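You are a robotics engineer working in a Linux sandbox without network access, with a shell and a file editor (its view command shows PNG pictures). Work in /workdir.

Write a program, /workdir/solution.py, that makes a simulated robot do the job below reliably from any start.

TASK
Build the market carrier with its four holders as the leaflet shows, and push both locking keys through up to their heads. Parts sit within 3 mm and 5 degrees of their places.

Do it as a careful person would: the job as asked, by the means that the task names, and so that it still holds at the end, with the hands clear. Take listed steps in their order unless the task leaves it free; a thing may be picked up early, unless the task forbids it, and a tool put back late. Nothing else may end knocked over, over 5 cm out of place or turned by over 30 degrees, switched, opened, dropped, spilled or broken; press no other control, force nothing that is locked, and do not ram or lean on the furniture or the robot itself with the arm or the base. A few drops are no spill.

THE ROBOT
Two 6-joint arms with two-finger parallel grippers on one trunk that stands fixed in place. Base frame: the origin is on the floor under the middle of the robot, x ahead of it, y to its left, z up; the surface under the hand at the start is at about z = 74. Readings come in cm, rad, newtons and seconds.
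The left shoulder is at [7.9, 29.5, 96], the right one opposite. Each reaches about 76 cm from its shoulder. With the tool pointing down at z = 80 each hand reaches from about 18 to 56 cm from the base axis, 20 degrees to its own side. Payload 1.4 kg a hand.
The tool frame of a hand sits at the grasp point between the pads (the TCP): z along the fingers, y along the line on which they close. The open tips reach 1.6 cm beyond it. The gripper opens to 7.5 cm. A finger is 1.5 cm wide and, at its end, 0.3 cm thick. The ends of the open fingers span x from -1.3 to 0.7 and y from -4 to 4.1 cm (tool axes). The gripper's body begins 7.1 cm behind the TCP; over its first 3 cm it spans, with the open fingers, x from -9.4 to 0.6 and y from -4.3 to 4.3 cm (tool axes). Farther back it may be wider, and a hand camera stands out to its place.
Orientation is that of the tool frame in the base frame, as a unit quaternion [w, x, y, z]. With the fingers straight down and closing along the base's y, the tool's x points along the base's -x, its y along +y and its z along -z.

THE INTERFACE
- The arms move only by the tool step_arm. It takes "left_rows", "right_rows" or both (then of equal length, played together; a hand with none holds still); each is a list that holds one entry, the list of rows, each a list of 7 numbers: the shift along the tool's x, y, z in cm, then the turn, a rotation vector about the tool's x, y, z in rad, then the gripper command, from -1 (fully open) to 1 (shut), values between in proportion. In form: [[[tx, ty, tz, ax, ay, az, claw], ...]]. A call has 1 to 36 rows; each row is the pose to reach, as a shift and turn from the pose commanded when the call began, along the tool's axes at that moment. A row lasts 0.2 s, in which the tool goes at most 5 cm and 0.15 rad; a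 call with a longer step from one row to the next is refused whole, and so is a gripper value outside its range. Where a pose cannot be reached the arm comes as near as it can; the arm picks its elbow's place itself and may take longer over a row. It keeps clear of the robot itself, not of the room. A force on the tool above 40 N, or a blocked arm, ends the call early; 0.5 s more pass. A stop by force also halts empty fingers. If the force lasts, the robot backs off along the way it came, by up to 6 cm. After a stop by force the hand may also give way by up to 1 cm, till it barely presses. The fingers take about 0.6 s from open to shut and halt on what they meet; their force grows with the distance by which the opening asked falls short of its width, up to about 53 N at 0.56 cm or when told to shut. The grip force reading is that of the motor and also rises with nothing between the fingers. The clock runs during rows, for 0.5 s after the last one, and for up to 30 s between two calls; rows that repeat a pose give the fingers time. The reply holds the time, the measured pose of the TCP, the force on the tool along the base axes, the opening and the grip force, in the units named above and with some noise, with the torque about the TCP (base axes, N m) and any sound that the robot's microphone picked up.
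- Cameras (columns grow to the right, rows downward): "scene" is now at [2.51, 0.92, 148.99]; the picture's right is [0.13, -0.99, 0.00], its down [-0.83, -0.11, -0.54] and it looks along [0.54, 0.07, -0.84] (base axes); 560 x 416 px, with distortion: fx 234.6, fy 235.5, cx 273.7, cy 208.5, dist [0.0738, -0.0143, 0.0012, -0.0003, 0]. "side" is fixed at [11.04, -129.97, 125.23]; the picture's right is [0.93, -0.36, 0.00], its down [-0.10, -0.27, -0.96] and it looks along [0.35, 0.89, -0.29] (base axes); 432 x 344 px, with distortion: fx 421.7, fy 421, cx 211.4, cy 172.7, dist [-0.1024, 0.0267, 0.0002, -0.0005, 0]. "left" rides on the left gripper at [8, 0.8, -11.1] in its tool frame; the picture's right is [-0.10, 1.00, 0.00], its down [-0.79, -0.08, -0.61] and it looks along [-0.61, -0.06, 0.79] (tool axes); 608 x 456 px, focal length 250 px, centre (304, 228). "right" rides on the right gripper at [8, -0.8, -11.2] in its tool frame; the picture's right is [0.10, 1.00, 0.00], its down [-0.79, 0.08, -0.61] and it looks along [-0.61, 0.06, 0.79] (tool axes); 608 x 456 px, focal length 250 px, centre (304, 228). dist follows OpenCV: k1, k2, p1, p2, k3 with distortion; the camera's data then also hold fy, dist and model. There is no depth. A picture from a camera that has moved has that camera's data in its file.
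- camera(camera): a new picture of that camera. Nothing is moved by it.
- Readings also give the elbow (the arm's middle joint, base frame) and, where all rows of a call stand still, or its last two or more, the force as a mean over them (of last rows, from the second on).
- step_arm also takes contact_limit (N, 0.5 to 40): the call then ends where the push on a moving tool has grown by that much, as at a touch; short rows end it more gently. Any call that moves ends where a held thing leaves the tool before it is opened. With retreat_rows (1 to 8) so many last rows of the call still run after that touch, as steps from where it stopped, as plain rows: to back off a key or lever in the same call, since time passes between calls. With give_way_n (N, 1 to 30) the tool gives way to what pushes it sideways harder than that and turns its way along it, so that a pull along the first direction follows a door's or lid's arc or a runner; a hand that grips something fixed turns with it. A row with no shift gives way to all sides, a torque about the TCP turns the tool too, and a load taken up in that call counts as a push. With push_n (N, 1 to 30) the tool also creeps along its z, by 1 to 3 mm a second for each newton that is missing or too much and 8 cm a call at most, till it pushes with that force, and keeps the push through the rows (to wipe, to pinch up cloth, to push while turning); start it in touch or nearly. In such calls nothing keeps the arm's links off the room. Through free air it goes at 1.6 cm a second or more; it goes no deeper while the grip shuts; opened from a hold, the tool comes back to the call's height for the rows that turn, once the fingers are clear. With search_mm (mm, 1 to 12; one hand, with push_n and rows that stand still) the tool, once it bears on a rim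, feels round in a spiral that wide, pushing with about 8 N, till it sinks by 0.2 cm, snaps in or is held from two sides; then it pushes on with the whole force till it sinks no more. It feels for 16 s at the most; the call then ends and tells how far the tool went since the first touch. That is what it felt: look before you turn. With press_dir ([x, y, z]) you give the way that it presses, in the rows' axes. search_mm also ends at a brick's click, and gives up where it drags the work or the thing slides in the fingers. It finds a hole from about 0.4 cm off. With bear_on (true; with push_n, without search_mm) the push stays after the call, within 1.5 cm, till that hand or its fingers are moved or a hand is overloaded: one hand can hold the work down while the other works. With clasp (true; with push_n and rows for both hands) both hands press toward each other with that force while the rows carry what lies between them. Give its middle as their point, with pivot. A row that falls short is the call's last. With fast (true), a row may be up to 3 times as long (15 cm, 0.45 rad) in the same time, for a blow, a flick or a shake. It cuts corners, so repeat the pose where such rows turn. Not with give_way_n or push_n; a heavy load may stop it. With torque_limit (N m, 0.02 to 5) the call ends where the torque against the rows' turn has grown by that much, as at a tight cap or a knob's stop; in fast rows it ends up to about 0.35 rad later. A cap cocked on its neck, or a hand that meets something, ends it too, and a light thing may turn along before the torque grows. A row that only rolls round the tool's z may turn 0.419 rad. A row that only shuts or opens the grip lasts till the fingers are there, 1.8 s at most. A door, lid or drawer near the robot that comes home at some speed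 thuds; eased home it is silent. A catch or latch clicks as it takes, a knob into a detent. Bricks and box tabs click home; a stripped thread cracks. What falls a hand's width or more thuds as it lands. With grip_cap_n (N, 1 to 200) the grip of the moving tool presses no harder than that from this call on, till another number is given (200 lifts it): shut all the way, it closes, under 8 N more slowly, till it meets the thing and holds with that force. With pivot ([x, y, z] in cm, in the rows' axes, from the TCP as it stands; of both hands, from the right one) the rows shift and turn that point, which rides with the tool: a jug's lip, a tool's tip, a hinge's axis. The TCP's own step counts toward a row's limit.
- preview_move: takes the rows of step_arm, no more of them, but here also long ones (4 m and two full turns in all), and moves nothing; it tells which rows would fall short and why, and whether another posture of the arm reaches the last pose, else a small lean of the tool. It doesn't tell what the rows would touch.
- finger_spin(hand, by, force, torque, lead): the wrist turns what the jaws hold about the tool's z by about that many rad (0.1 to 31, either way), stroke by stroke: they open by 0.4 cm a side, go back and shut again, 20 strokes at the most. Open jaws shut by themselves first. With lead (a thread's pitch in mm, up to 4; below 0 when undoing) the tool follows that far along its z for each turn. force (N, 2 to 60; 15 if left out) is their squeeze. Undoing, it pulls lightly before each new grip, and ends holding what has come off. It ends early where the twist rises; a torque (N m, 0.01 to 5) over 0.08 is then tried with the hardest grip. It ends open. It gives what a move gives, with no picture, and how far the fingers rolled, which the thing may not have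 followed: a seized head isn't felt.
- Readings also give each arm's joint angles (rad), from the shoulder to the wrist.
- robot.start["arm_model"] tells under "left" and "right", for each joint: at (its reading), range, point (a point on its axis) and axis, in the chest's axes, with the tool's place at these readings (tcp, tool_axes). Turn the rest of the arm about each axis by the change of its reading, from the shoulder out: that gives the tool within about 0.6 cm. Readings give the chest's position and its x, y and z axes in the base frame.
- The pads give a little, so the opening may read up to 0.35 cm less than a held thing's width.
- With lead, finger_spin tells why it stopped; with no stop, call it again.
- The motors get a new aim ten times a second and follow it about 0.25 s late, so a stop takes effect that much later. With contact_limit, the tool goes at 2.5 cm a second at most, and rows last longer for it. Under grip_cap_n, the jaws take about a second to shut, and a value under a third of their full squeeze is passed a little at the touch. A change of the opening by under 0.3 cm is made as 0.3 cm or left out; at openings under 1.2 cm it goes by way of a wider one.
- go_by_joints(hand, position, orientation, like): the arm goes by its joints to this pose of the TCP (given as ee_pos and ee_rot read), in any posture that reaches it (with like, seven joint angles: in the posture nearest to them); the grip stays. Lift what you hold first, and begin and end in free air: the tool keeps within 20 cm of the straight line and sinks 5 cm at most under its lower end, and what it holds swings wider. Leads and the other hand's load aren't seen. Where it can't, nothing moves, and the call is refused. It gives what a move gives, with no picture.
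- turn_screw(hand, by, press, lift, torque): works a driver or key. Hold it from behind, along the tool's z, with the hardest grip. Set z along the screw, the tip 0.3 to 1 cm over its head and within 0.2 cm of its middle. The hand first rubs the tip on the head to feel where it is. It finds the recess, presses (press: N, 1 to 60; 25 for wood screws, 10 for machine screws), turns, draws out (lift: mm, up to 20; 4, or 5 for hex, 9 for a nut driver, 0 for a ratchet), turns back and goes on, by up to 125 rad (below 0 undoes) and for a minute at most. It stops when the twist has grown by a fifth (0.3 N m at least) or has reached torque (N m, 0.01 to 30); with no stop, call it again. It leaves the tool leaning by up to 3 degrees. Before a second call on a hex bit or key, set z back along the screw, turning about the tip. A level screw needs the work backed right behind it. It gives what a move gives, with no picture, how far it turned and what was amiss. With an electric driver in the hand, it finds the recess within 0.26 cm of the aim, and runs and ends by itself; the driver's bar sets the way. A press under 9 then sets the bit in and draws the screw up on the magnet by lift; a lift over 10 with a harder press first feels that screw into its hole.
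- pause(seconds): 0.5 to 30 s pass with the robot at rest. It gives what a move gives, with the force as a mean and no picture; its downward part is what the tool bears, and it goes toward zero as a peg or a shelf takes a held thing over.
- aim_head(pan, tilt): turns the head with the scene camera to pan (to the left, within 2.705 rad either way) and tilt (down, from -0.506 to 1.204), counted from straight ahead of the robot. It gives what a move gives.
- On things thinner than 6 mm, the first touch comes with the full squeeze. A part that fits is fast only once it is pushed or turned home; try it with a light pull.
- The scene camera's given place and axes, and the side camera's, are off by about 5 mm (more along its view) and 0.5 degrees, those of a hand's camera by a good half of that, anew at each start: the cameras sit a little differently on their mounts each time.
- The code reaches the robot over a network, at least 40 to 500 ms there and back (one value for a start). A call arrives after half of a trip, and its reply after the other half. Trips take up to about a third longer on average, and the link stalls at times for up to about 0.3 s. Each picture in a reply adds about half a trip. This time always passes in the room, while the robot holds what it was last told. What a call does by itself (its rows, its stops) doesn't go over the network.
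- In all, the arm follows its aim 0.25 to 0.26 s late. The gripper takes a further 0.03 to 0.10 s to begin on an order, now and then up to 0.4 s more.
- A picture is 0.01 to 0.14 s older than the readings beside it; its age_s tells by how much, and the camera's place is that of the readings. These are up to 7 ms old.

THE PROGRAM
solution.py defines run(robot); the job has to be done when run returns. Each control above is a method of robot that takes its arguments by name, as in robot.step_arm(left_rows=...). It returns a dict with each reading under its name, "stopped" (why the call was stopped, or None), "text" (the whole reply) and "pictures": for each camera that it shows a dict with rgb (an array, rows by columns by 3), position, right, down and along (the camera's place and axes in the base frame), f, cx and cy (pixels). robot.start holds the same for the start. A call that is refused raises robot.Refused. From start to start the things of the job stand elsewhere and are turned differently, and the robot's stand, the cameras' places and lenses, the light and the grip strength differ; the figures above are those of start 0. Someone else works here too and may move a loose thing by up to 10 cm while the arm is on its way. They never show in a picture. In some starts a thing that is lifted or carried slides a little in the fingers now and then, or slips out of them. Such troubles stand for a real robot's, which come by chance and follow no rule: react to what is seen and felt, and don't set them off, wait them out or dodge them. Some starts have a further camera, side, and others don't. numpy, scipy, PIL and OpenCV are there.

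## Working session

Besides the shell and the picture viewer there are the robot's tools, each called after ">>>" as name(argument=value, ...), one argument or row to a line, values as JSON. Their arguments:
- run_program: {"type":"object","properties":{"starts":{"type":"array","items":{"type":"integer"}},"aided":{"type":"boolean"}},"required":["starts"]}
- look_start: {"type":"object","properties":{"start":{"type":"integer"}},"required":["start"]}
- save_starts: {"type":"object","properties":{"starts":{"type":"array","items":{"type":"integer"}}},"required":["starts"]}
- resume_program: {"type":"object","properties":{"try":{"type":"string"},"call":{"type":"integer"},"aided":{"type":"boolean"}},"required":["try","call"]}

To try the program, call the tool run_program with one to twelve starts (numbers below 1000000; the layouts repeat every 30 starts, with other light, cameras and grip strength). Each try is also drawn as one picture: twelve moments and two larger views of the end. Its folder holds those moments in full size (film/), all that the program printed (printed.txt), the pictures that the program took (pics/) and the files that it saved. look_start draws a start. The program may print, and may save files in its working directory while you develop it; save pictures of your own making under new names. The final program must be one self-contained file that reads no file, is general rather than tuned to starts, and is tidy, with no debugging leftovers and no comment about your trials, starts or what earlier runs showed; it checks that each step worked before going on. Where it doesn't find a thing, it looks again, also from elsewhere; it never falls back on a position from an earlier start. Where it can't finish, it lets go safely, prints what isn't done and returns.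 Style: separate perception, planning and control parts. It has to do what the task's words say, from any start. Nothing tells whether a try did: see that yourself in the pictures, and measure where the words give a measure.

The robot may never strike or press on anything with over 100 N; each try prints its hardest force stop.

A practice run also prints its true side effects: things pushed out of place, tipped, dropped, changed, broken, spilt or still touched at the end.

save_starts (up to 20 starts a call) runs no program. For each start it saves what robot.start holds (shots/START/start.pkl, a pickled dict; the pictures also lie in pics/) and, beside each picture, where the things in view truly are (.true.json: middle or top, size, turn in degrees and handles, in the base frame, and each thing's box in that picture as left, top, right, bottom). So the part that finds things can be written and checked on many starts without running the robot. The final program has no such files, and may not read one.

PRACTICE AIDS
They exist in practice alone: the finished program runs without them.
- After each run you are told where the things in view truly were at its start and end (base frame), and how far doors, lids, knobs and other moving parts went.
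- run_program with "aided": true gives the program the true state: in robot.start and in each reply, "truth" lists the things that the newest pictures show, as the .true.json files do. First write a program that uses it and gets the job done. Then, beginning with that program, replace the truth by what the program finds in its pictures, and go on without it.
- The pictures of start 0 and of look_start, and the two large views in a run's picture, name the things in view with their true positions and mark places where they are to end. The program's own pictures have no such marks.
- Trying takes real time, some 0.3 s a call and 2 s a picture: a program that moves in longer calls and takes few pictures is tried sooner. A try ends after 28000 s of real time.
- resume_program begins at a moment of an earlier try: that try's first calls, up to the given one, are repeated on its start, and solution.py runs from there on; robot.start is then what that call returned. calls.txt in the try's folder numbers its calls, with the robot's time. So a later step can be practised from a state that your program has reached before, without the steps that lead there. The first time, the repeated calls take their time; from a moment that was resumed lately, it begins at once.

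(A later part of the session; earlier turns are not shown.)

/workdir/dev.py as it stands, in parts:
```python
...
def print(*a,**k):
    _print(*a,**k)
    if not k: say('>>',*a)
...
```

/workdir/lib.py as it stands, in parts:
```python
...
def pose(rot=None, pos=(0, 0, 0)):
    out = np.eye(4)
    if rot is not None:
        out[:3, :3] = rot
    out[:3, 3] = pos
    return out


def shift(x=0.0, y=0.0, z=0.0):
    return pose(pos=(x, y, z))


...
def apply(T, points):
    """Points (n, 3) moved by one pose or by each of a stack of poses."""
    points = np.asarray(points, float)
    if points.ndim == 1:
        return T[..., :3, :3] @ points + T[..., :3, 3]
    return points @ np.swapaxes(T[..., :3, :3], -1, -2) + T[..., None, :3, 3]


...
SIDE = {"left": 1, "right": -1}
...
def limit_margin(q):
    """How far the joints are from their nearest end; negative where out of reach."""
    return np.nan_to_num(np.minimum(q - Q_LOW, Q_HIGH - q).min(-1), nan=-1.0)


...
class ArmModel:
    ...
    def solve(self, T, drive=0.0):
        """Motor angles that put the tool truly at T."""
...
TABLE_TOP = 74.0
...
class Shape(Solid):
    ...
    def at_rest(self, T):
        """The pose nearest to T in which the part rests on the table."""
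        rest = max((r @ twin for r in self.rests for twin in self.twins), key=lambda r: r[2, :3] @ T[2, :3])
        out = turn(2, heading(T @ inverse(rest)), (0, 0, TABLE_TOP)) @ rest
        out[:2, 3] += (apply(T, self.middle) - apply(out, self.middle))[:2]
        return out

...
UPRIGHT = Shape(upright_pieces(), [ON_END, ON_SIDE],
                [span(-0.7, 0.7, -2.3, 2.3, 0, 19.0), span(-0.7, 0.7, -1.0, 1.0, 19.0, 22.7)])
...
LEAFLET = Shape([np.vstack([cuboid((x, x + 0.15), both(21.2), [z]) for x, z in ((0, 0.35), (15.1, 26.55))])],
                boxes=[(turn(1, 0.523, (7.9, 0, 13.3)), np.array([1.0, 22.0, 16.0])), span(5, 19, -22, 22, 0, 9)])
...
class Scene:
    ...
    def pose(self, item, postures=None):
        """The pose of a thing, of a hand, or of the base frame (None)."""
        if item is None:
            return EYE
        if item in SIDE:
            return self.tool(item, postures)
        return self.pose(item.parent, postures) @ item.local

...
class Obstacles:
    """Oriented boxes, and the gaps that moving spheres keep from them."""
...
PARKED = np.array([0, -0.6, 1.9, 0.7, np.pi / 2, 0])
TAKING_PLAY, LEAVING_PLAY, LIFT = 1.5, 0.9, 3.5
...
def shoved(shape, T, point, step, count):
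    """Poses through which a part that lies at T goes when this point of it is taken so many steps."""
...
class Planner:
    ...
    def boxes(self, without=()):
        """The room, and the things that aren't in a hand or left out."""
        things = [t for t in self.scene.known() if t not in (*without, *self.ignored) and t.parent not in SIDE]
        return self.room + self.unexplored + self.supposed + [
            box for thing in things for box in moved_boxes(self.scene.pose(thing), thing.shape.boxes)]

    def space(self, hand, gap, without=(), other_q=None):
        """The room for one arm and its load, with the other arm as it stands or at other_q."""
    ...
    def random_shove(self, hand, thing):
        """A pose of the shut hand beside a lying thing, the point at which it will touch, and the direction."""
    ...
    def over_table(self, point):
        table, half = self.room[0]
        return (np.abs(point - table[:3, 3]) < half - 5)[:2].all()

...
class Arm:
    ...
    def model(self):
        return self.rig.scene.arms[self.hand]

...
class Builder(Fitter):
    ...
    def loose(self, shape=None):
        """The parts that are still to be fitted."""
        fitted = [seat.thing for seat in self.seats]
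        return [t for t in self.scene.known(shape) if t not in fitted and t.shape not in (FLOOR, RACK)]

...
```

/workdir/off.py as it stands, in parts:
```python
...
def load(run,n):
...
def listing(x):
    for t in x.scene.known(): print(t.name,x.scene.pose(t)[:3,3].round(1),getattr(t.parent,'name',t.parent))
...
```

```bash
cd /workdir && cat src/e2_planner.py
```

```text
# ======================================================================================
# Planning: where to look from, how to hold a part, and where to put it by
# ======================================================================================

PARKED = np.array([0, -0.6, 1.9, 0.7, np.pi / 2, 0])
TAKING_PLAY, LEAVING_PLAY, LIFT = 1.5, 0.9, 3.5
TWISTS = (0.0, -0.2, 0.2, -0.4, 0.4)
WORKPLACE, FORECOURT = 45.0, 19.5


@dataclasses.dataclass
class Hold:
    """How a hand takes a thing: the grasp on the thing's twin, the fingers' gap, and the shift that the hand comes from."""

    thing: Thing
    hand: str
    twin: np.ndarray
    grasp: np.ndarray
    width: float
    gap: float
    cost: float
    coming: np.ndarray

    def tool(self, T):
        """The tool's pose for the thing at T."""
        return T @ self.twin @ self.grasp


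def opening(width, play):
    return float(np.clip(width + play, 1.3, FULL_GAP))


def stretch(q):
    """A cost that grows as the elbow straightens, where the hand is ever harder to place."""
    return 0.08 / (q[..., 2] - 0.24) ** 3


def twisted(tools, angle):
    """Tool poses turned about the plumb line through their pads."""
    pads = turn(2, np.zeros(tools.shape[:-2]), apply(tools, PAD_MIDDLE))
    return pads @ turn(2, angle) @ inverse(pads) @ tools


def shoved(shape, T, point, step, count):
    """Poses through which a part that lies at T goes when this point of it is taken so many steps."""
    poses = [T]
    for k in range(count):
        lever = (point + k * step - apply(poses[-1], shape.middle)) * (1, 1, 0)
        spin = np.cross(lever, step)[2] / (lever @ lever + shape.radius ** 2 / 4)
        poses.append(turn(2, spin, point + (k + 1) * step) @ shift(*-point - k * step) @ poses[-1])
    return np.array(poses)


def surroundings(middle):
    """The table with this middle, and the walls and the shelf that stand just beyond its edges."""
    (near, right), (far, left) = middle - TABLE_HALF, middle + TABLE_HALF
    return [span(near, far, right, left, 60, TABLE_TOP), span(-40, far + 20, left + 1, left + 20, 0, 200),
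            span(far + 1, far + 20, right, left, 0, 200), span(middle[0] - 9, far, right - 30, right - 3, 0, 200)]


def moved_boxes(T, boxes):
    return [(T @ box, half) for box, half in boxes]


def timed(space, path, short=0.0):
    """Postures along the path till so short of its end, one to a row: slow at the ends, at corners and where it is tight."""
    q = np.vstack([path[0]] + [between(a, b, 0.5)[1:] for a, b in zip(path, path[1:])])
    q = q[:max(2, np.flatnonzero(travel(q, q[-1]) >= short).max(initial=0) + 1)]
    along = np.r_[0, np.cumsum(travel(q[:-1], q[1:]))]
    speed = np.interp(along, along[::4], np.clip(0.7 + 1.2 * space.gaps(q[::4]), 1.0, 5.0))
    for corner in path:
        speed[travel(q, corner).argmin()] = 1.5
    speed[[0, -1]] = 1.0
    speed = np.sqrt((speed ** 2 + 2.0 * np.abs(along[:, None] - along)).min(1))
    time = np.r_[0, np.cumsum(np.diff(along) / speed[1:])]
    rows = np.linspace(0, time[-1], int(time[-1]) + 2)[1:]
    return np.transpose([np.interp(rows, time, column) for column in q.T])


class Planner:
    def __init__(self, scene, lenses):
        self.scene, self.lenses, self.rng = scene, lenses, np.random.default_rng(2)
        self.room = [span(14, 110, -70, 70, 60, TABLE_TOP), span(0, 110, 48, 70, 0, 200), span(35, 110, -70, -49, 0, 200)]
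        self.unexplored = [span(14, 110, -70, 70, 60, 100.5)]
        self.supposed, self.ignored = [], []
        self.shunned = {hand: [] for hand in SIDE}

    @contextlib.contextmanager
    def supposing(self, boxes=(), without=()):
        """Plan as if these boxes were there, and these things were not."""
        before = self.supposed, self.ignored
        self.supposed, self.ignored = [*before[0], *boxes], [*before[1], *without]
        try:
            yield
        finally:
            self.supposed, self.ignored = before

    def boxes(self, without=()):
        """The room, and the things that aren't in a hand or left out."""
        things = [t for t in self.scene.known() if t not in (*without, *self.ignored) and t.parent not in SIDE]
        return self.room + self.unexplored + self.supposed + [
            box for thing in things for box in moved_boxes(self.scene.pose(thing), thing.shape.boxes)]

    def space(self, hand, gap, without=(), other_q=None):
        """The room for one arm and its load, with the other arm as it stands or at other_q."""
        other = OTHER[hand]
        links = self.scene.arms[other].links(self.scene.postures[other][0] if other_q is None else other_q)
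        robot = TRUNK + [box for link, boxes in zip(links, LIMB_BOXES) for box in moved_boxes(link, boxes)]
        load, beside = self.scene.held(hand), self.scene.held(other)
        if beside is not None and beside not in without:
            robot += moved_boxes(links[3] @ beside.local, beside.shape.boxes)
        spheres = load and np.c_[apply(load.local, load.shape.spheres[:, :3]), load.shape.spheres[:, 3]]
        return Space(self.scene.arms[hand], self.boxes(without), robot, gap, spheres)

    def viewpoints(self, hand, target, side, distance, scatter, strictness=4.0, around=0.0):
        """Clear postures whose camera sees the target and so far around it from about that side, the best first."""
        count, model = 1500, self.scene.arms[hand]
        sides = unit(unit(side) + scatter * self.rng.normal(size=(count, 3)))
        distances = distance * self.rng.uniform(0.85, 1.3, count)
        rays = unit(self.rng.uniform((-0.45, -0.55, 1), (0.45, -0.25 + around / 60, 1), (count, 3)))
        aiming = unit(rays - sides) * np.pi
        cameras = (from_vector(np.c_[target + sides * distances[:, None], aiming])
                   @ from_vector(np.c_[0 * rays, rays * self.rng.uniform(-np.pi, np.pi, (count, 1))]))
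        q = model.solve(cameras @ inverse(model.seat()))
        margins = limit_margin(q)
        costs = strictness * (1 - sides @ unit(side)) + distances / distance - np.minimum(margins, 0.4)
        patch = np.array(list(itertools.product((-1, -0.4, 0.4, 1), (-1, -0.4, 0.4, 1), (0, 0.8))))
        x, y, deep = np.moveaxis(apply(inverse(cameras), target + around * patch), -1, 0)
        costs -= 3 * ((np.abs(x) < 1.15 * deep) & (np.abs(y) < 0.87 * deep) & (y < 1.1 * np.abs(x) - 0.12 * deep)).mean(1)
        chosen = np.flatnonzero(margins > 0.12)
        chosen = chosen[np.argsort(costs[chosen])[:300]]
        if not len(chosen):
            return q[:0]
        gaps = self.space(hand, self.scene.postures[hand][2]).gaps(q[chosen], 2.5)
        costs = costs[chosen] - 0.3 * gaps + travel(q[chosen], self.scene.postures[hand][0]) / 300
        return q[chosen[np.argsort(costs)[gaps[np.argsort(costs)] > 1.5]]]

    def rate(self, hand, thing, poses, play, wanted=None, twist=0.0):
        """The cost of each grasp for taking the thing through these poses, with the fingers opened by play at the first."""
        options = grasps(thing.shape)
        costs = np.full(len(options.costs), np.inf)
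        if wanted is not None and not wanted.any():
            return costs
        tools = twisted(np.array(poses)[:, None] @ options.poses, twist)
        tools[:, [] if wanted is None else ~wanted] = np.nan
        q = self.scene.arms[hand].solve(tools)
        margins = limit_margin(q).min(0)
        usable = margins > 0.08
        for width in np.unique(options.widths[usable]):
            chosen = np.flatnonzero(usable & (options.widths == width))
            gaps = self.space(hand, opening(width, play), [thing], PARKED).gaps(q[0, chosen], 1.5, False)
            shut = self.space(hand, width, [thing], PARKED)
            for row in q[1:]:
                gaps[gaps > 0.12] = np.minimum(gaps[gaps > 0.12], shut.gaps(row[chosen[gaps > 0.12]], 1.5, False))
            chosen, gaps = chosen[gaps > 0.12], gaps[gaps > 0.12]
            costs[chosen] = 0.15 / gaps + 0.12 / margins[chosen] + stretch(q[:, chosen]).max(0)
        for T in self.shunned[hand]:
            costs += 2 * (np.abs((tools - T) / (0.3, 0.3, 0.3, 3.5)).max((2, 3)) < 1).any(0)
        return costs

    def retreat(self, hand, thing, T, grasp, gap, twist=0.0, other_q=PARKED):
        """A straight shift that takes the open hand clear of the thing at T, or None."""
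        tool, model = T @ grasp, self.scene.arms[hand]
        space, spheres = self.space(hand, gap, [thing], other_q), hand_spheres(gap)
        own = Obstacles(moved_boxes(T, thing.shape.boxes))
        back, up = -tool[:3, 2], unit(UP - tool[:3, 1] * tool[2, 1])
        tool = twisted(tool, twist)
        for direction in (back, unit(back + up), up):
            shifts = turn(2, np.zeros(20), np.outer(np.arange(1, 21) * 0.5, direction))
            around = space.gaps(model.solve(shifts @ tool), 1.5, False)
            free = np.flatnonzero(np.minimum(own.gaps(shifts @ tool, spheres), around + 0.3) > 1.0)
            if len(free) and around[:free[0]].min(initial=1) > 0.1:
                passing = apply(inverse(T) @ shifts[:free[0] + 1] @ tool, spheres[:, :3])
                if all((thing.shape.distance(points) - spheres[:, 3]).min() > 0.05 for points in passing):
                    return shifts[free[0]]
        return None

    def taking(self, hand, thing, T, wanted=None, twists=TWISTS[:1]):
        """Costs of the grasps (columns) for lifting the thing from T, for each twist and twin (rows).

        With a twist the fingers come askew, and turn the thing into line as they shut.
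        """
        return np.array([10 * abs(twist) + self.rate(hand, thing, [T @ twin, shift(z=LIFT) @ T @ twin],
                                                     TAKING_PLAY + 6 * abs(twist), wanted, twist)
                         for twist in twists for twin in thing.shape.twins])

    def any_taking(self, thing):
        """Costs {hand: table} for lifting the thing from where it is, askew if there is no other way; or None."""
        for twists in (TWISTS[:1], TWISTS):
            costs = {hand: self.taking(hand, thing, self.scene.pose(thing), None, twists) + grasps(thing.shape).costs for hand in SIDE}
            if self.hold(thing, costs, []):
                return costs
        return None

    def giving(self, hand, thing, seat, T):
        """Costs of the grasps for fitting the thing into the seat at T."""
        options = grasps(thing.shape)
        costs = options.costs + self.rate(hand, thing, [T @ seat.last, T @ seat.mouth, T @ seat.approach], LEAVING_PLAY)
        starts = T @ np.array([way[0].pose for way in seat.ways()])[:, None] @ options.poses[costs < np.inf]
        barred = (limit_margin(self.scene.arms[hand].solve(starts)) < 0.08).mean(0)
        costs[costs < np.inf] += np.where(barred < 1, barred, np.inf)
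        return costs

    def hold(self, thing, costs, goals):
        """The cheapest of the grasps {hand: costs} that the hand can come to and go from, or None."""
        options, T = grasps(thing.shape), self.scene.pose(thing)
        ranked = sorted((cost, hand, *index) for hand, table in costs.items()
                        for index, cost in np.ndenumerate(table) if cost < np.inf)
        for cost, hand, row, i in ranked[:25]:
            twist, twin = list(itertools.product(TWISTS, thing.shape.twins))[row]
            grasp, width = options.poses[i], options.widths[i]
            gap = opening(width, TAKING_PLAY + 6 * abs(twist))
            coming = self.retreat(hand, thing, T @ twin, grasp, gap, twist)
            if coming is not None and all(
                    self.retreat(hand, thing, goal, grasp, opening(width, LEAVING_PLAY)) is not None for goal in goals):
                twin = inverse(T) @ twisted(T @ twin @ grasp, twist) @ inverse(grasp)
                return Hold(thing, hand, twin, grasp, width, gap, cost, coming)
        return None

    def direct(self, thing, T, give):
        """A hold that takes the thing from where it is to T by one of the given grasps, or None."""
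        here = self.scene.pose(thing)
        return self.hold(thing, {hand: costs + self.taking(hand, thing, here, costs < np.inf)
                                 for hand, costs in give.items()}, [T])

    def can_take(self, thing):
        return self.any_taking(thing) is not None

    def spots(self, thing, rests):
        """Poses at which the thing could rest on the table, well clear of all else; many lie square to the robot."""
        count, shape = 8000, thing.shape
        places = np.c_[self.rng.uniform((23, -50), (58, 50), (count, 2)), np.full(count, TABLE_TOP)]
        headings = self.rng.integers(4, size=count) * np.pi / 2 + self.rng.normal(size=count) * self.rng.choice((0.05, 1), count)
        poses = turn(2, headings, places) @ self.rng.choice([rest @ twin for rest in rests for twin in shape.twins], count)
        table, half = self.room[0]
        corners = (apply(poses, cuboid(*np.c_[shape.low, shape.high])) - table[:3, 3])[..., :2]
        poses[:, :2, 3] += np.maximum(1 - half[:2] - corners.min(1), 0) + np.minimum(half[:2] - 1 - corners.max(1), 0)
        gaps = Obstacles(self.boxes([thing])[1:]).gaps(poses, shape.spheres, 3.0)
        return poses[np.argsort(-gaps, kind="stable")[:(gaps > 1.3).sum()]]

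    def leaving(self, hand, thing, spot, wanted):
        """Costs of the wanted grasps for putting the thing down at the spot."""
        return self.rate(hand, thing, [spot, shift(z=LIFT) @ spot], LEAVING_PLAY, wanted)

    def by_way_of_table(self, thing, give, reserved=(), harmless=lambda: True):
        """A hold, and a spot from which one of the given grasps can take the thing on; or None.

        The spot lies outside the reserved boxes, and harmless() is true with the thing there.
        """
        take, found = self.any_taking(thing), []
        if take is None:
            return None
        with self.supposing(reserved):
            spots = self.spots(thing, thing.shape.stable)
        for spot in spots[:800]:
            costs = {hand: table + self.leaving(hand, thing, spot, table.min(0) < np.inf) for hand, table in take.items()}
            if min(table.min() for table in costs.values()) == np.inf:
                continue
            with self.supposing(reserved):
                onward = min((table + self.taking(hand, thing, spot, table < np.inf)).min() for hand, table in give.items())
            onward += 2 * (thing.shape.stable[0][2, 2] - spot[2, 2])
            hold = self.hold(thing, costs, [spot]) if onward < np.inf else None
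            with self.supposing(moved_boxes(spot, thing.shape.boxes), [thing]):
                if hold and harmless():
                    found.append((hold.cost + 1.5 * onward, onward < 5, hold, spot))
            if sum(ready for _, ready, *_ in found) >= 8 or len(found) >= 60:
                break
        return min(found, key=lambda item: item[0])[2:] if found else None

    def meetings(self, thing, first, take, give):
        """Yields (cost, first, pose, i, j): at the pose the first hand can hold the thing by grasp i, and the other by j."""
        options = grasps(thing.shape)
        pairs = take[:, None] + give
        for j in np.flatnonzero(give < np.inf):
            gaps = Obstacles(LIMB_BOXES[3]).gaps(inverse(options.poses) @ options.poses[j], hand_spheres(FULL_GAP), 6.0)
            pairs[:, j] += np.where(gaps > 1.5, 6 / np.maximum(gaps, 1), np.inf)
        for _ in range(500 if pairs.min() < np.inf else 0):
            T = pose(Rotation.from_quat(self.rng.normal(size=4)).as_matrix(), self.rng.uniform((33, -12, 90), (50, 12, 112)))
            T = T @ shift(*-thing.shape.middle)
            costs = pairs + self.rate(first, thing, [T], TAKING_PLAY, pairs.min(1) < np.inf)[:, None]
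            costs += self.rate(OTHER[first], thing, [T], TAKING_PLAY, costs.min(0) < np.inf)
            if costs.min() < np.inf:
                yield costs.min(), first, T, *np.unravel_index(costs.argmin(), costs.shape)

    def by_way_of_air(self, thing, goal, give):
        """A hold, and a pose at which the other hand takes the thing over with a hold that suits the goal; or None."""
        take, options = self.any_taking(thing), grasps(thing.shape)
        meetings = [m for hand in take or () for m in self.meetings(thing, hand, take[hand].min(0), give[OTHER[hand]])]
        for cost, first, T, i, j in sorted(meetings, key=lambda meeting: meeting[0])[:60]:
            chosen = {first: i, OTHER[first]: j}
            q = {hand: self.scene.arms[hand].solve(T @ options.poses[k]) for hand, k in chosen.items()}
            gaps = {hand: opening(options.widths[k], 2 * TAKING_PLAY) for hand, k in chosen.items()}
            if (Obstacles(self.boxes([thing]) + TRUNK).gaps(T[None], thing.shape.spheres)[0] < 3
                    or min(self.space(hand, gaps[hand], [thing], q[OTHER[hand]]).gaps(q[hand])[0] for hand in SIDE) < 1):
                continue
            leaving, coming = (self.retreat(hand, thing, T, options.poses[k], gaps[hand], 0.0, q[OTHER[hand]]) for hand, k in chosen.items())
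            hold = self.hold(thing, {first: np.where(np.arange(len(options.costs)) == i, take[first], np.inf)}, [])
            last = self.retreat(OTHER[first], thing, goal, options.poses[j], opening(options.widths[j], LEAVING_PLAY))
            if all(found is not None for found in (leaving, coming, hold, last)):
                return hold, T, Hold(thing, OTHER[first], EYE, options.poses[j], options.widths[j], gaps[OTHER[first]], cost, coming)
        return None

    def random_shove(self, hand, thing):
        """A pose of the shut hand beside a lying thing, the point at which it will touch, and the direction."""
        shape, T, rng = thing.shape, self.scene.pose(thing), self.rng
        axis = rng.choice([axis for axis in T[:3, :3].T if abs(axis[2]) < 0.72])
        step = apply(turn(2, rng.choice((0, np.pi)) + rng.uniform(-0.3, 0.3)), unit(axis * (1, 1, 0)))
        x, y, z = apply(T, rng.choice(shape.inner))
        tool = (turn(2, np.arctan2(y - 30 * SIDE[hand], x - 6) + rng.uniform(-0.5, 0.5), (x, y, 0))
                @ turn(1, np.pi - rng.uniform(0, 1.1)) @ turn(2, rng.uniform(-1.7, 1.7)) @ shift(*-PAD_MIDDLE))
        tool[2, 3] += max(z - 0.6, TABLE_TOP + 0.5) - apply(tool, hand_spheres(0)[:, :3])[:, 2].min()
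        tools = turn(2, np.zeros(30), np.outer(np.arange(30) * -0.25, step)) @ tool
        clear = finger_gaps(shape, inverse(T) @ tools, 0)[0] > 0.35
        tool = tools[clear.argmax()]
        return (tool, apply(tool, PAD_MIDDLE) + step, step) if clear.any() else None

    def shove(self, thing):
        """A hold beside a low thing, and the way along which that shoves it to where it can be taken; or None."""
        shape, T, found = thing.shape, self.scene.pose(thing), []
        others = Obstacles(self.boxes([thing])[1:])
        spaces = {hand: self.space(hand, 0, [thing], PARKED) for hand in SIDE}
        for hand in list(SIDE) * 400:
            shove, count = self.random_shove(hand, thing), self.rng.integers(3, 12)
            if shove is None or shove[1][2] > TABLE_TOP + 4:
                continue
            tool, point, step = shove
            q = spaces[hand].model.solve(np.array([shift(z=LIFT), *(shift(*k * step) for k in range(count + 2))]) @ tool)
            room, margin, poses = spaces[hand].gaps(q, 1.5).min(), limit_margin(q).min(), shoved(shape, T, point, step, count)
            gaps = others.gaps(poses, shape.spheres)
            if room > 0.25 and margin > 0.1 and gaps.min() > min(gaps[0], 0.5) - 0.2 and self.over_table(apply(poses[-1], shape.middle)):
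                taking = min(self.taking(taker, thing, shape.at_rest(poses[-1])).min() for taker in SIDE)
                cost = 2 * taking + 0.3 / room + 0.12 / margin + stretch(q).max()
                if cost < np.inf:
                    found.append((Hold(thing, hand, EYE, inverse(T) @ tool, 0, 0, cost, shift(z=LIFT)), (count + 0.5) * step))
        return min(found, key=lambda item: item[0].cost, default=None)

    def over_table(self, point):
        table, half = self.room[0]
        return (np.abs(point - table[:3, 3]) < half - 5)[:2].all()

    def resting_place(self, hold):
        """A spot at which the hand can put down what it holds, if possible so that it can be taken again."""
        thing, hand, found = hold.thing, hold.hand, []
        wanted = (grasps(thing.shape).poses == hold.grasp).all((1, 2))
        for rests in (thing.shape.stable, thing.shape.rests):
            for spot in self.spots(thing, rests)[:600]:
                cost = self.leaving(hand, thing, spot, wanted).min()
                if cost < np.inf and self.retreat(hand, thing, spot, hold.grasp, opening(hold.width, LEAVING_PLAY)) is not None:
                    found.append((cost + 2 * (spot[2, 2] < 0.9), spot))
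                if len(found) >= 12:
                    break
            if found:
                return min(found, key=lambda item: item[0])[1]
        raise Trouble(f"there is no place to put the {thing.name} down")

    def landing(self, thing):
        """About where a thing that has left a hand comes down."""
        fall = np.array([shift(z=-depth) for depth in np.arange(0, 60, 0.5)]) @ self.scene.pose(thing)
        return fall[(Obstacles(self.boxes([thing])).gaps(fall, thing.shape.spheres) < 0).argmax()]

    def track(self, floor, goal):
        """Boxes that the floor passes through when it slides to the goal."""
        return [box for T in blend(self.scene.pose(floor), goal, np.linspace(0, 1, 5)) for box in moved_boxes(T, FLOOR.boxes)]

    def touched_by(self, boxes, things, margin):
        obstacles = Obstacles(boxes)
        return [t for t in things if obstacles.gaps(self.scene.pose(t)[None], t.shape.spheres)[0] < margin]

    def workplaces(self, floor):
        """Poses of the floor at which the arms reach all of its seats: the best, and one that leaves room before it."""
        here, others = self.scene.pose(floor), [t for t in self.scene.known() if t.parent is None and t is not floor]
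        table, half = self.room[0]

        def cost(goal):
            in_way = self.touched_by(self.track(floor, goal), others, 1.5)
            return sum(100 if t.shape is RACK else 1 for t in in_way) + 0.3 * (goal[0, 3] + abs(goal[1, 3]) / 3)

        for nearest in (WORKPLACE, max(WORKPLACE, table[0, 3] - half[0] + FORECOURT)):
            if here[0, 3] > nearest + 3:
                yield min((shift(x - here[0, 3], y) @ here for x in nearest + np.arange(3)
                           for y in np.arange(-2, 3) * 0.15 * (here[0, 3] - x)), key=cost)

    def squeeze(self, key, T, gap):
        """A hold on a started key and its tenon, as on a key that is home at T, with the fingers open by this gap."""
        tools, ranked = over_shaft(-0.275, SQUEEZE_WIDTH), []
        spaces = {hand: self.space(hand, gap, [key], PARKED) for hand in SIDE}
        for hand in SIDE:
            space = spaces[hand]
            q = space.model.solve(T @ tools)
            gaps = space.gaps(q, 1.5)
            ranked += [(0.15 / gaps[i] + 0.12 / limit_margin(q[i]) + 0.5 * abs(tools[i, 1, 2]), hand, i)
                       for i in np.flatnonzero((gaps > 0.12) & (limit_margin(q) > 0.08))]
        for cost, hand, i in sorted(ranked):
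            for direction in (UP, -(T @ tools[i])[:3, 2]):
                way = np.array([shift(*direction * far) @ T @ tools[i] for far in (1, 2, 3)])
                if spaces[hand].gaps(spaces[hand].model.solve(way), 1.5).min() > 0.12:
                    return Hold(key, hand, inverse(self.scene.pose(key)) @ T, tools[i], SQUEEZE_WIDTH, gap, cost, shift(*direction * 3))
        raise Trouble(f"no way to squeeze the {key.name} home")

    def ranked_ways(self, hold, seat, T):
        """The ways into the seat at T that are in reach, the roomiest first."""
        space, rated = self.space(hold.hand, hold.width, [hold.thing], PARKED), []
        for way in seat.ways():
            q = space.model.solve(T @ np.array([stop.pose for stop in way]) @ inverse(hold.thing.local))
            room, margin = space.gaps(q, 1.0, False).min(), limit_margin(q).min()
            if margin > 0.04 and room > -0.5:
                rated.append((min(room, 5 * margin), way))
        if not rated:
            raise Trouble(f"the {hold.thing.name}'s seat is out of reach")
        return [way for _, way in sorted(rated, key=lambda item: -item[0])]

    def lookouts(self, hold, T, others):
        """Postures from which the free hand sees the held thing at T well and from another side, the best first.

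        They also leave room for holding it at the other poses.
        """
        scene, thing, hand = self.scene, hold.thing, OTHER[hold.hand]
        working = scene.arms[hold.hand].solve(T @ inverse(thing.local))
        target = apply(T, thing.shape.middle * (1, 1, 0.6))
        other_side = unit(apply(T @ inverse(thing.local), scene.arms[hold.hand].seat()[:3, 3]) - target)
        for distance in (19 + 0.5 * thing.shape.radius, 34):
            views = self.viewpoints(hand, target, (-0.5, 0.6 * SIDE[hand], 0.7), distance, 0.55, 0.0)
            for q in (working, *scene.arms[hold.hand].solve(np.array(others) @ inverse(thing.local))):
                views = views[self.space(hand, 0, [], q).gaps(views) > 3.0]
            if len(views):
                break
        merits = []
        for q in views[:25]:
            picture = self.lenses[hand]
            picture.postures = {hand: (q, 0.0, 0.0), hold.hand: (working, 0.0, hold.width)}
            screens = scene.screens(picture)
            seen = [len(scene.sight(picture, t, screens)) for t in (thing, scene.things[0])]
            side = unit(scene.camera(picture)[:3, 3] - target)
            merits.append(seen[0] * min(seen[1] + 20, 120) * np.linalg.norm(np.cross(side, other_side)))
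        return views[np.argsort(merits)[::-1]]
```

```bash
cd /workdir && cat src/g1_handling.py src/g3_job.py
```

```text
# ======================================================================================
# The job: taking parts and setting them down
# ======================================================================================

IN_HAND = np.array([0.15, 0.03, 0.15, 0.02, 0.03, 0.02])
STAND_OFF = 12.0


class Handler(Explorer):
    """Handles one thing at a time; hold tells how, for as long as it is in a hand."""

    hold = None

    def tool_for(self, thing, T):
        return T @ inverse(thing.local)

    def fingers_hold(self, hold):
        return abs(self.arms[hold.hand].gap - hold.width + 0.13) < 0.45

    def watch(self, hold, *others):
        """Look at a held thing, which may have slid in the fingers; with these other cameras too."""
        thing = hold.thing
        for spreads in (SLIP, 25 * SLIP):
            if not self.fingers_hold(hold):
                raise Trouble(f"the {thing.name} has left the fingers")
            self.scene.loosen(thing, spreads, self.scene.pads(hold.hand))
            pictures = [self.look(camera) for camera in (hold.hand, *others)]
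            if any(thing in p.fits for p in pictures) or not any(thing in p.misses for p in pictures):
                return pictures
        raise Trouble(f"the {thing.name} can't be seen in the fingers")

    def come_up(self, hold, short):
        """Take the open hand to where it comes at the thing from, or till so short of that."""
        arm = self.arms[hold.hand]
        arm.opening = hold.gap
        self.go(hold.hand, arm.model.solve(hold.coming @ hold.tool(self.scene.pose(hold.thing))), short)

    def close_in(self, hold):
        arm = self.arms[hold.hand]
        for away, rounds in ((hold.coming, 3), (EYE, 2)):
            target = away @ hold.tool(self.scene.pose(hold.thing))
            arm.glide(target)
            arm.settle(target, apply(target, PAD_MIDDLE), 0.15, rounds=rounds)

    def reach(self, hold):
        """Bring the open hand round the thing by sight."""
        thing, hand = hold.thing, hold.hand
        self.park_both()
        if self.heed(self.look("scene")):
            raise Trouble("a thing was not where it had been")
        for short in (STAND_OFF, 0.0):
            self.come_up(hold, short)
            if thing.parent is None:
                self.scene.loosen(thing, lying(0.2, 0.2 / thing.shape.radius))
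            pictures = self.look(hand), self.look("scene")
            if self.heed(*pictures):
                raise Trouble("a thing was not where it had been")
            if thing in pictures[0].misses and (thing.missed or not short):
                self.find_again(thing)
                raise Trouble(f"the {thing.name} was not where it had been")
        self.close_in(hold)

    def draw_off(self, hold, gap, way=None):
        """Open the fingers and take them clear of the thing."""
        arm = self.arms[hold.hand]
        arm.set_opening(gap)
        arm.glide((hold.coming if way is None else way) @ arm.tool())

    def grip(self, hold):
        self.reach(hold)
        self.arms[hold.hand].set_opening(0)
        if not self.fingers_hold(hold):
            self.draw_off(hold, hold.gap)
            self.scene.loosen(hold.thing, lying(0.5, 0.5 / hold.thing.shape.radius))
            raise Trouble(f"the fingers missed the {hold.thing.name}")

    def pick(self, hold):
        thing, arm = hold.thing, self.arms[hold.hand]
        by_its_hole = thing.shape is KEY and thing.parent is self.floor
        self.grip(hold)
        self.scene.put(thing, hold.hand, arm.tool() @ inverse(hold.grasp), IN_HAND, self.scene.pads(hold.hand))
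        self.hold = hold
        if by_its_hole:
            arm.glide(self.tool_for(thing, self.scene.pose(thing) @ shift(-3)), step=0.3)
        arm.glide(shift(z=LIFT) @ arm.tool())
        self.watch(hold)

    def carry(self, hold, target):
        """Bring the held thing to the pose that target() gives. Returns False where it had to look for something instead."""
        for short in (STAND_OFF, 0.0):
            self.go(hold.hand, self.arms[hold.hand].model.solve(self.tool_for(hold.thing, target())), short)
            if self.heed(*self.watch(hold, "scene")):
                self.park(OTHER[hold.hand])
                return False
        return True

    def pass_on(self, first, T, second):
        """Bring the held thing to the pose T, and let the other hand take it over."""
        thing, arm = first.thing, self.arms[second.hand]
        if not self.carry(first, lambda: T):
            raise Trouble("a thing was not where it had been")
        for short in (STAND_OFF, 0.0):
            self.come_up(second, short)
            self.watch(first, second.hand)
        self.close_in(second)
        arm.set_opening(0)
        gap = opening(first.width, 2 * TAKING_PLAY)
        way = self.planner.retreat(first.hand, thing, self.scene.pose(thing), inverse(thing.local), gap, 0.0, arm.q)
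        if way is None or not self.fingers_hold(second):
            self.draw_off(second, second.gap)
            raise Trouble(f"the {thing.name} could not be passed on")
        self.scene.put(thing, second.hand, arm.tool() @ inverse(second.grasp), 2 * IN_HAND, self.scene.pads(second.hand))
        self.hold = second
        self.draw_off(first, gap, way)
        self.watch(second, first.hand)
        self.park(first.hand)

    def let_go(self, hold, parent, T, spreads):
        """Leave the held thing, which stays at about T."""
        thing, gap = hold.thing, opening(hold.width, LEAVING_PLAY)
        way = self.planner.retreat(hold.hand, thing, self.scene.pose(thing), inverse(thing.local), gap)
        self.arms[hold.hand].relax()
        self.scene.put(thing, parent, T, spreads, T)
        self.hold = None
        self.draw_off(hold, gap, way)

    def set_down(self, hold, spot):
        thing, arm = hold.thing, self.arms[hold.hand]
        if not self.carry(hold, lambda: shift(z=LIFT) @ spot):
            raise Trouble("a thing was not where it had been")
        above = self.tool_for(thing, shift(z=0.5) @ spot)
        arm.glide(above)
        arm.settle(above, spot[:3, 3], 0.1, thing.shape.radius, 3)
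        arm.glide(shift(z=-0.7) @ above, step=0.3)
        self.let_go(hold, None, spot, np.full(6, 0.02) + lying(0.2, 0.03))
        if thing in self.look(hold.hand).misses:
            self.find_again(thing)

    def shove(self, hold, way):
        """Shove a thing along the way with the shut fingers, and see where it has got to."""
        arm = self.arms[hold.hand]
        self.reach(hold)
        end = shift(*way) @ arm.tool()
        arm.glide(end, shift(*-0.5 * unit(way)) @ end, shift(*LIFT * UP - unit(way)) @ end, step=0.3)
        self.find_again(hold.thing)

    def slide_floor(self, goal):
        """Pinch the floor between a socket and its edge, and draw it over the table."""
        floor, here = self.floor, self.scene.pose(self.floor)
        costs = {hand: self.planner.rate(hand, floor, blend(here, goal, np.linspace(0, 1, 4)), TAKING_PLAY)[None] for hand in SIDE}
        hold = self.planner.hold(floor, costs, [goal])
        if hold is None:
            raise Trouble("no way to draw the carrier floor nearer")
        self.grip(hold)
        arm, way = self.arms[hold.hand], goal @ inverse(here)
        start = arm.tool()
        tools = lines([start, way @ start], 0.5)
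        try:
            arm.bear(tools, tools[:, :3, 3], np.outer(np.minimum(np.arange(len(tools)), 3), unit(way[:3, 3])))
        finally:
            arm.relax()
            self.scene.put(floor, None, FLOOR.at_rest(arm.tool() @ inverse(start) @ self.scene.pose(floor)), lying(0.3, 0.03))
            self.draw_off(hold, hold.gap)
        if floor not in self.look(hold.hand).fits:
            self.find_again(floor)
# ======================================================================================
# The job: the whole carrier
# ======================================================================================

class Builder(Fitter):
    """Works through the leaflet. Destination is where the floor is yet to be slid to."""

    destination = None

    def loose(self, shape=None):
        """The parts that are still to be fitted."""
        fitted = [seat.thing for seat in self.seats]
        return [t for t in self.scene.known(shape) if t not in fitted and t.shape not in (FLOOR, RACK)]

    def on_table(self):
        return [t for t in self.loose() if t.parent is None]

    def giving(self, thing, seat, T):
        return {hand: self.planner.giving(hand, thing, seat, T) for hand in SIDE}

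    def put_by(self, thing, *demands):
        """Put a thing down where it meets the demands. Returns whether that could be done."""
        plan = self.planner.by_way_of_table(thing, *demands)
        if plan:
            self.pick(plan[0])
            self.set_down(*plan)
        return plan is not None

    def move_aside(self, thing, harmless=lambda: True):
        """Put a thing out of the carrier's way, ready for its seat. Returns whether that could be done."""
        floor = self.scene.pose(self.floor) if self.destination is None else self.destination
        seat = next(seat for seat in self.seats if seat.shape is thing.shape and seat.thing is None)
        with self.planner.supposing(without=self.loose()):
            give = {hand: np.minimum(costs, 6) for hand, costs in self.giving(thing, seat, floor @ seat.place).items()}
        reserved = self.planner.track(self.floor, floor) + moved_boxes(floor, CARRIER_BULK)
        return self.put_by(thing, give, reserved, harmless)

    def blockers(self, place, works, wanted):
        """A few things near the place whose absence lets works() come true, none of them needless."""
        def works_without(things):
            with self.planner.supposing(without=things):
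                return works()

        things = sorted((t for t in self.on_table() if t not in wanted),
                        key=lambda t: np.linalg.norm((self.scene.pose(t)[:3, 3] - place)[:2]) - t.shape.high[2])[:7]
        if not works_without(things):
            return []
        for thing in things[::-1]:
            rest = [t for t in things if t is not thing]
            things = rest if works_without(rest) else things
        return things

    def make_room(self, place, works, wanted=()):
        """Move one of the things that keep works() from being true. Returns whether that could be done."""
        things = self.blockers(place, works, wanted)

        def harmless():
            with self.planner.supposing(without=things):
                return works()

        return (any(self.move_aside(thing, harmless) for thing in things)
                or (len(wanted) < 2 and any(self.free(thing, wanted) for thing in things)))

    def free(self, thing, others=()):
        """Move one of the things that keep the hands from this one, or else shove it. Returns whether that could be done."""
        if self.planner.can_take(thing):
            return False
        if self.make_room(self.scene.pose(thing)[:3, 3], lambda: self.planner.can_take(thing), [thing, *others]):
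            return True
        plan = self.planner.shove(thing) if thing.parent is None else None
        if plan:
            self.shove(*plan)
        return plan is not None

    def clear_up(self, but=None):
        """One step toward having no fallen part, but one of this shape, lie on another. Returns whether nothing more can be done."""
        for thing in self.on_table():
            others = [t for t in self.scene.known() if t not in (thing, self.stock.rack)]
            if (thing.shape is not but and not thing.shape.is_resting(thing.local)
                    and any(self.planner.touched_by(moved_boxes(self.scene.pose(t), t.shape.boxes), [thing], 0.6) for t in others)
                    and self.move_aside(thing)):
                return False
        return True

    def draw_in(self):
        """One step toward having the floor within reach. Returns whether nothing more can be done for that."""
        for goal in self.planner.workplaces(self.floor):
            self.destination = goal
            in_way = self.planner.touched_by(self.planner.track(self.floor, goal), self.on_table(), 1.5)
            if not in_way:
                self.slide_floor(goal)
                break
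            thing = max(in_way, key=lambda t: t.shape.radius)
            if self.move_aside(thing) or self.free(thing):
                return False
        self.destination = None
        return True

    def set_out(self):
        """One step toward having the last parts where the carrier won't hem them in. Returns whether they are."""
        with self.planner.supposing(moved_boxes(self.scene.pose(self.floor), CARRIER_BULK), self.loose()):
            hemmed = [t for t in self.on_table() if t.shape in (UPRIGHT, BAR, KEY) and not self.planner.can_take(t)]
        return not any(self.move_aside(thing) or (thing.local[2, 2] < 0.9 and self.free(thing)) for thing in hemmed)

    def fill(self, seat):
        """One step toward having the seat filled. Returns whether it is."""
        uppermost = all(s.thing is None or s.shape is seat.shape for s in self.seats[self.seats.index(seat):])
        if seat.thing is not None and uppermost and seat.shape not in SWAY and self.astray(seat):
            seat.thing = None
            raise Trouble(f"a {NAMES[seat.shape]} stands askew")
        if seat.thing is not None:
            if seat.short > HOME_SLACK / 2:
                self.squeeze_home(seat)
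            return seat.short < HOME_SLACK
        if self.clear_up(seat.shape):
            self.fetch(seat)
        return False

    def fit(self, seat, hold, *passing):
        """Take a part and fit it, with the other hand if a pose and a hold for passing it on are given."""
        try:
            self.pick(hold)
            if passing:
                self.pass_on(hold, *passing)
            self.insert(self.hold, seat)
        except Trouble:
            hand = (self.hold or hold).hand
            self.planner.shunned[hand].append(self.arms[hand].tool())
            raise

    def fetch(self, seat):
        """Fit a part into the seat, one that has gone astray first; or else do something that makes that possible."""
        planner, T, things = self.planner, self.seat_pose(seat), self.loose(seat.shape)
        things = [t for t in things if t.parent is self.floor or (t.parent is None and not t.shape.is_resting(t.local))] or things
        give = self.giving(things[0], seat, T)
        if min(costs.min() for costs in give.values()) == np.inf:
            if self.make_room(T[:3, 3], lambda: min(costs.min() for costs in self.giving(things[0], seat, T).values()) < np.inf):
                return None
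            raise Trouble(f"the {things[0].name}'s seat is out of reach")
        holds = [hold for thing in things for hold in [planner.direct(thing, T @ seat.last, give)] if hold]
        if holds:
            return self.fit(seat, min(holds, key=lambda hold: hold.cost))
        if any(self.put_by(thing, give) for thing in things):
            return None
        for thing in things:
            plan = planner.by_way_of_air(thing, T @ seat.last, give)
            if plan:
                return self.fit(seat, *plan)
        helper = max(SIDE, key=lambda hand: give[hand].min())
        if any(self.free(thing) for thing in things) or any(self.put_by(thing, {helper: grasps(seat.shape).costs}) for thing in things):
            return None
        raise Trouble(f"no way to take a {things[0].name}")

    def fill_all(self, seats):
        """One step on the first of these seats that isn't filled. Returns whether all are."""
        return all(self.fill(seat) for seat in seats)

    def recover(self):
        """After a mishap: free the hands, and find what is not where it was."""
        hold = self.hold
        if hold is not None and self.fingers_hold(hold) and (hold.width > 0.6 or hold.thing not in self.look(hold.hand).misses):
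            self.park(OTHER[hold.hand])
            self.set_down(hold, self.planner.resting_place(hold))
        elif hold is not None:
            self.hold, arm = None, self.arms[hold.hand]
            self.scene.put(hold.thing, None, self.planner.landing(hold.thing), lying(3, 1))
            if self.planner.space(hold.hand, arm.gap).gaps(arm.model.solve(shift(z=LIFT) @ arm.tool()))[0] > 0.5:
                arm.glide(shift(z=LIFT) @ arm.tool())
            self.find_again(hold.thing)
        self.park_both()
        self.look("scene")
        self.find_again(*(thing for thing in (self.floor, self.stock.rack, *self.loose()) if thing.missed))
        self.search_table()

    def persist(self, step, *arguments):
        """Repeat a step till it tells that it is done, recovering from each mishap."""
        mishaps, trouble, self.excused = 0, None, []
        for _ in range(25):
            try:
                if trouble:
                    self.recover()
                trouble = None
                if step(*arguments):
                    return
            except Trouble as error:
                print("Mishap:", error)
                mishaps, trouble = mishaps + 1, error
                if mishaps > 8:
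                    raise
        raise Trouble("the work makes no headway")

    def misplaced(self):
        """Look the carrier over. Returns the seats whose parts are not in place."""
        self.expect_sway()
        top = apply(self.scene.pose(self.floor), (0, 0, 15))
        for hand, side in SIDE.items():
            self.park_both()
            for way in ((-0.8, 0.3 * side, 0.7), (-0.1, 0.5 * side, 1)):
                self.look_from(hand, top, way, 28)
        return [seat for seat in self.seats if self.astray(seat) or seat.thing.missed]

    def straighten(self, seat):
        """Take hold of the bar and set the handle upright."""
        bar, here = seat.thing, self.scene.pose(seat.thing)
        costs = {hand: (self.planner.rate(hand, bar, [here], TAKING_PLAY) + grasps(BAR).costs)[None] for hand in SIDE}
        hold = self.planner.hold(bar, costs, [])
        if hold is None:
            raise Trouble("no way to take hold of the handle")
        self.grip(hold)
        arm = self.arms[hold.hand]
        goal = hold.tool(self.planned_pose(seat))
        arm.glide(goal, step=0.2)
        arm.settle(goal, goal[:3, 3])
        self.draw_off(hold, hold.gap)

    def finish(self):
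        """One step toward having every part in place. Returns whether all are."""
        wrong = self.misplaced()
        for seat in wrong:
            if seat.shape is BAR:
                self.straighten(seat)
            elif seat.shape is KEY:
                self.check(seat, [])
                self.fill(seat)
            else:
                continue
            return False
        for seat in wrong:
            print(f"Not in place: a {NAMES[seat.shape]}")
        return True

    def build(self):
        self.survey()
        self.search_table()
        self.seats = leaflet_seats(np.sign(self.scene.pose(self.floor)[0, 1]))
        self.persist(self.clear_up)
        self.persist(self.draw_in)
        self.persist(self.set_out)
        for count in range(len(self.seats)):
            self.persist(self.fill_all, self.seats[:count + 1])
        self.persist(self.finish)

    def stand_clear(self):
        """Put down what is held, and take both hands away."""
        with contextlib.suppress(Trouble):
            if self.hold is not None and self.fingers_hold(self.hold):
                self.set_down(self.hold, self.planner.resting_place(self.hold))
        with contextlib.suppress(Trouble):
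            self.park_both()


def run(robot):
    builder = Builder(robot)
    try:
        builder.build()
    except Trouble as trouble:
        left = [NAMES[seat.shape] for seat in builder.seats if seat.thing is None or seat.short > HOME_SLACK]
        print(f"Not finished: {trouble}. Still to be fitted: {', '.join(left) if builder.seats else 'all parts'}.")
    builder.stand_clear()
```

```bash
cd /workdir && cat > c3.py <<'E'
from off import *
import time,collections
x=load('026_start16',91); thing=[t for t in x.loose(UPRIGHT) if t.local[2,2]<.5][0]; self=P=x.planner
print(thing.local, x.stock.leaflet, x.stock.table, LEAFLET.low, LEAFLET.high, thing.shape.low,thing.shape.high)
listing(x)
shape, T, found = thing.shape, self.scene.pose(thing), []
others = Obstacles(self.boxes([thing])[1:])
spaces = {hand: self.space(hand, 0, [thing], PARKED) for hand in SIDE}
C=collections.Counter()
for hand in list(SIDE) * 1000:
    shove, count = self.random_shove(hand, thing), self.rng.integers(3, 12)
    if shove is None or shove[1][2] > TABLE_TOP + 4:
        C['none']+=1; continue
    tool, point, step = shove
    q = spaces[hand].model.solve(np.array([shift(z=LIFT), *(shift(*k * step) for k in range(count + 2))]) @ tool)
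    room, margin, poses = spaces[hand].gaps(q, 1.5).min(), limit_margin(q).min(), shoved(shape, T, point, step, count)
    gaps = others.gaps(poses, shape.spheres)
    d=int(round(np.arctan2(step[1],step[0])/(np.pi/2)))%4
    if not margin>.1: C[d,'margin']+=1
    elif room<=.25: C[d,'room']+=1
    elif not gaps.min() > min(gaps[0], 0.5) - 0.2: C[d,'gaps']+=1
    elif not self.over_table(apply(poses[-1], shape.middle)): C[d,'table']+=1
    else:
        taking = min(self.taking(taker, thing, shape.at_rest(poses[-1])).min() for taker in SIDE)
        C[d,'take',taking<np.inf]+=1
for k in sorted(C,key=str): print(k,C[k])
E
python3 c3.py; ls runs/026_start16*/ | head -30
```

```text
[[ -0.     0.99   0.13  65.19]
 [  0.    -0.13   0.99 -14.81]
 [  1.     0.     0.    74.69]
 [  0.     0.     0.     1.  ]] [[ 1.   -0.05  0.   69.84]
 [ 0.05  1.    0.    7.62]
 [-0.   -0.    1.   73.93]
 [ 0.    0.    0.    1.  ]] [60.16  6.66] [  0.   -21.2    0.35] [15.25 21.2  26.55] [-0.7 -2.3  0. ] [ 0.7  2.3 22.7]
carrier floor [44.9  8.5 74. ] None
rack [ 44.9 -28.3  74. ] None
cross divider [ 44.9 -28.3  75. ] rack
long divider [ 44.5 -24.1  75. ] rack
long divider [ 44.1 -20.1  75. ] rack
long divider [ 43.6 -15.7  75. ] rack
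stall card [ 29.6 -23.5  75.4] rack
holder [48.4 27.5 74. ] None
holder [60.1 27.7 74. ] None
holder [51.7 42.8 74. ] None
holder [76.1 40.6 74. ] None
upright [ 67.5 -21.4  74. ] None
upright [ 65.2 -14.8  74.7] None
handle bar [ 40.7 -43.5  74. ] None
seat block [38.9 28.8 74. ] None
seat block [39.6 40.3 74. ] None
seat block [40.8 51.5 74. ] None
seat block [33.4 51.2 74. ] None
locking key [28.8 24.9 74. ] None
locking key [36.1 34.3 74. ] None
(0, 'gaps') 2
(0, 'margin') 451
(0, 'room') 63
(1, 'margin') 138
(1, 'room') 33
(1, 'take', np.False_) 1
(2, 'margin') 428
(2, 'room') 52
(3, 'gaps') 2
(3, 'margin') 91
(3, 'room') 8
none 731
calls.txt
film
film.png
log.pkl
o001.jpg
o002.jpg
o003.jpg
o004.jpg
o006.jpg
o008.jpg
o010.jpg
o011.jpg
o013.jpg
o015.jpg
o017.jpg
o019.jpg
o020.jpg
o022.jpg
o025.jpg
o027.jpg
o029.jpg
o030.jpg
o032.jpg
o034.jpg
o035.jpg
o036.jpg
o037.jpg
o038.jpg
o039.jpg
o040.jpg
```

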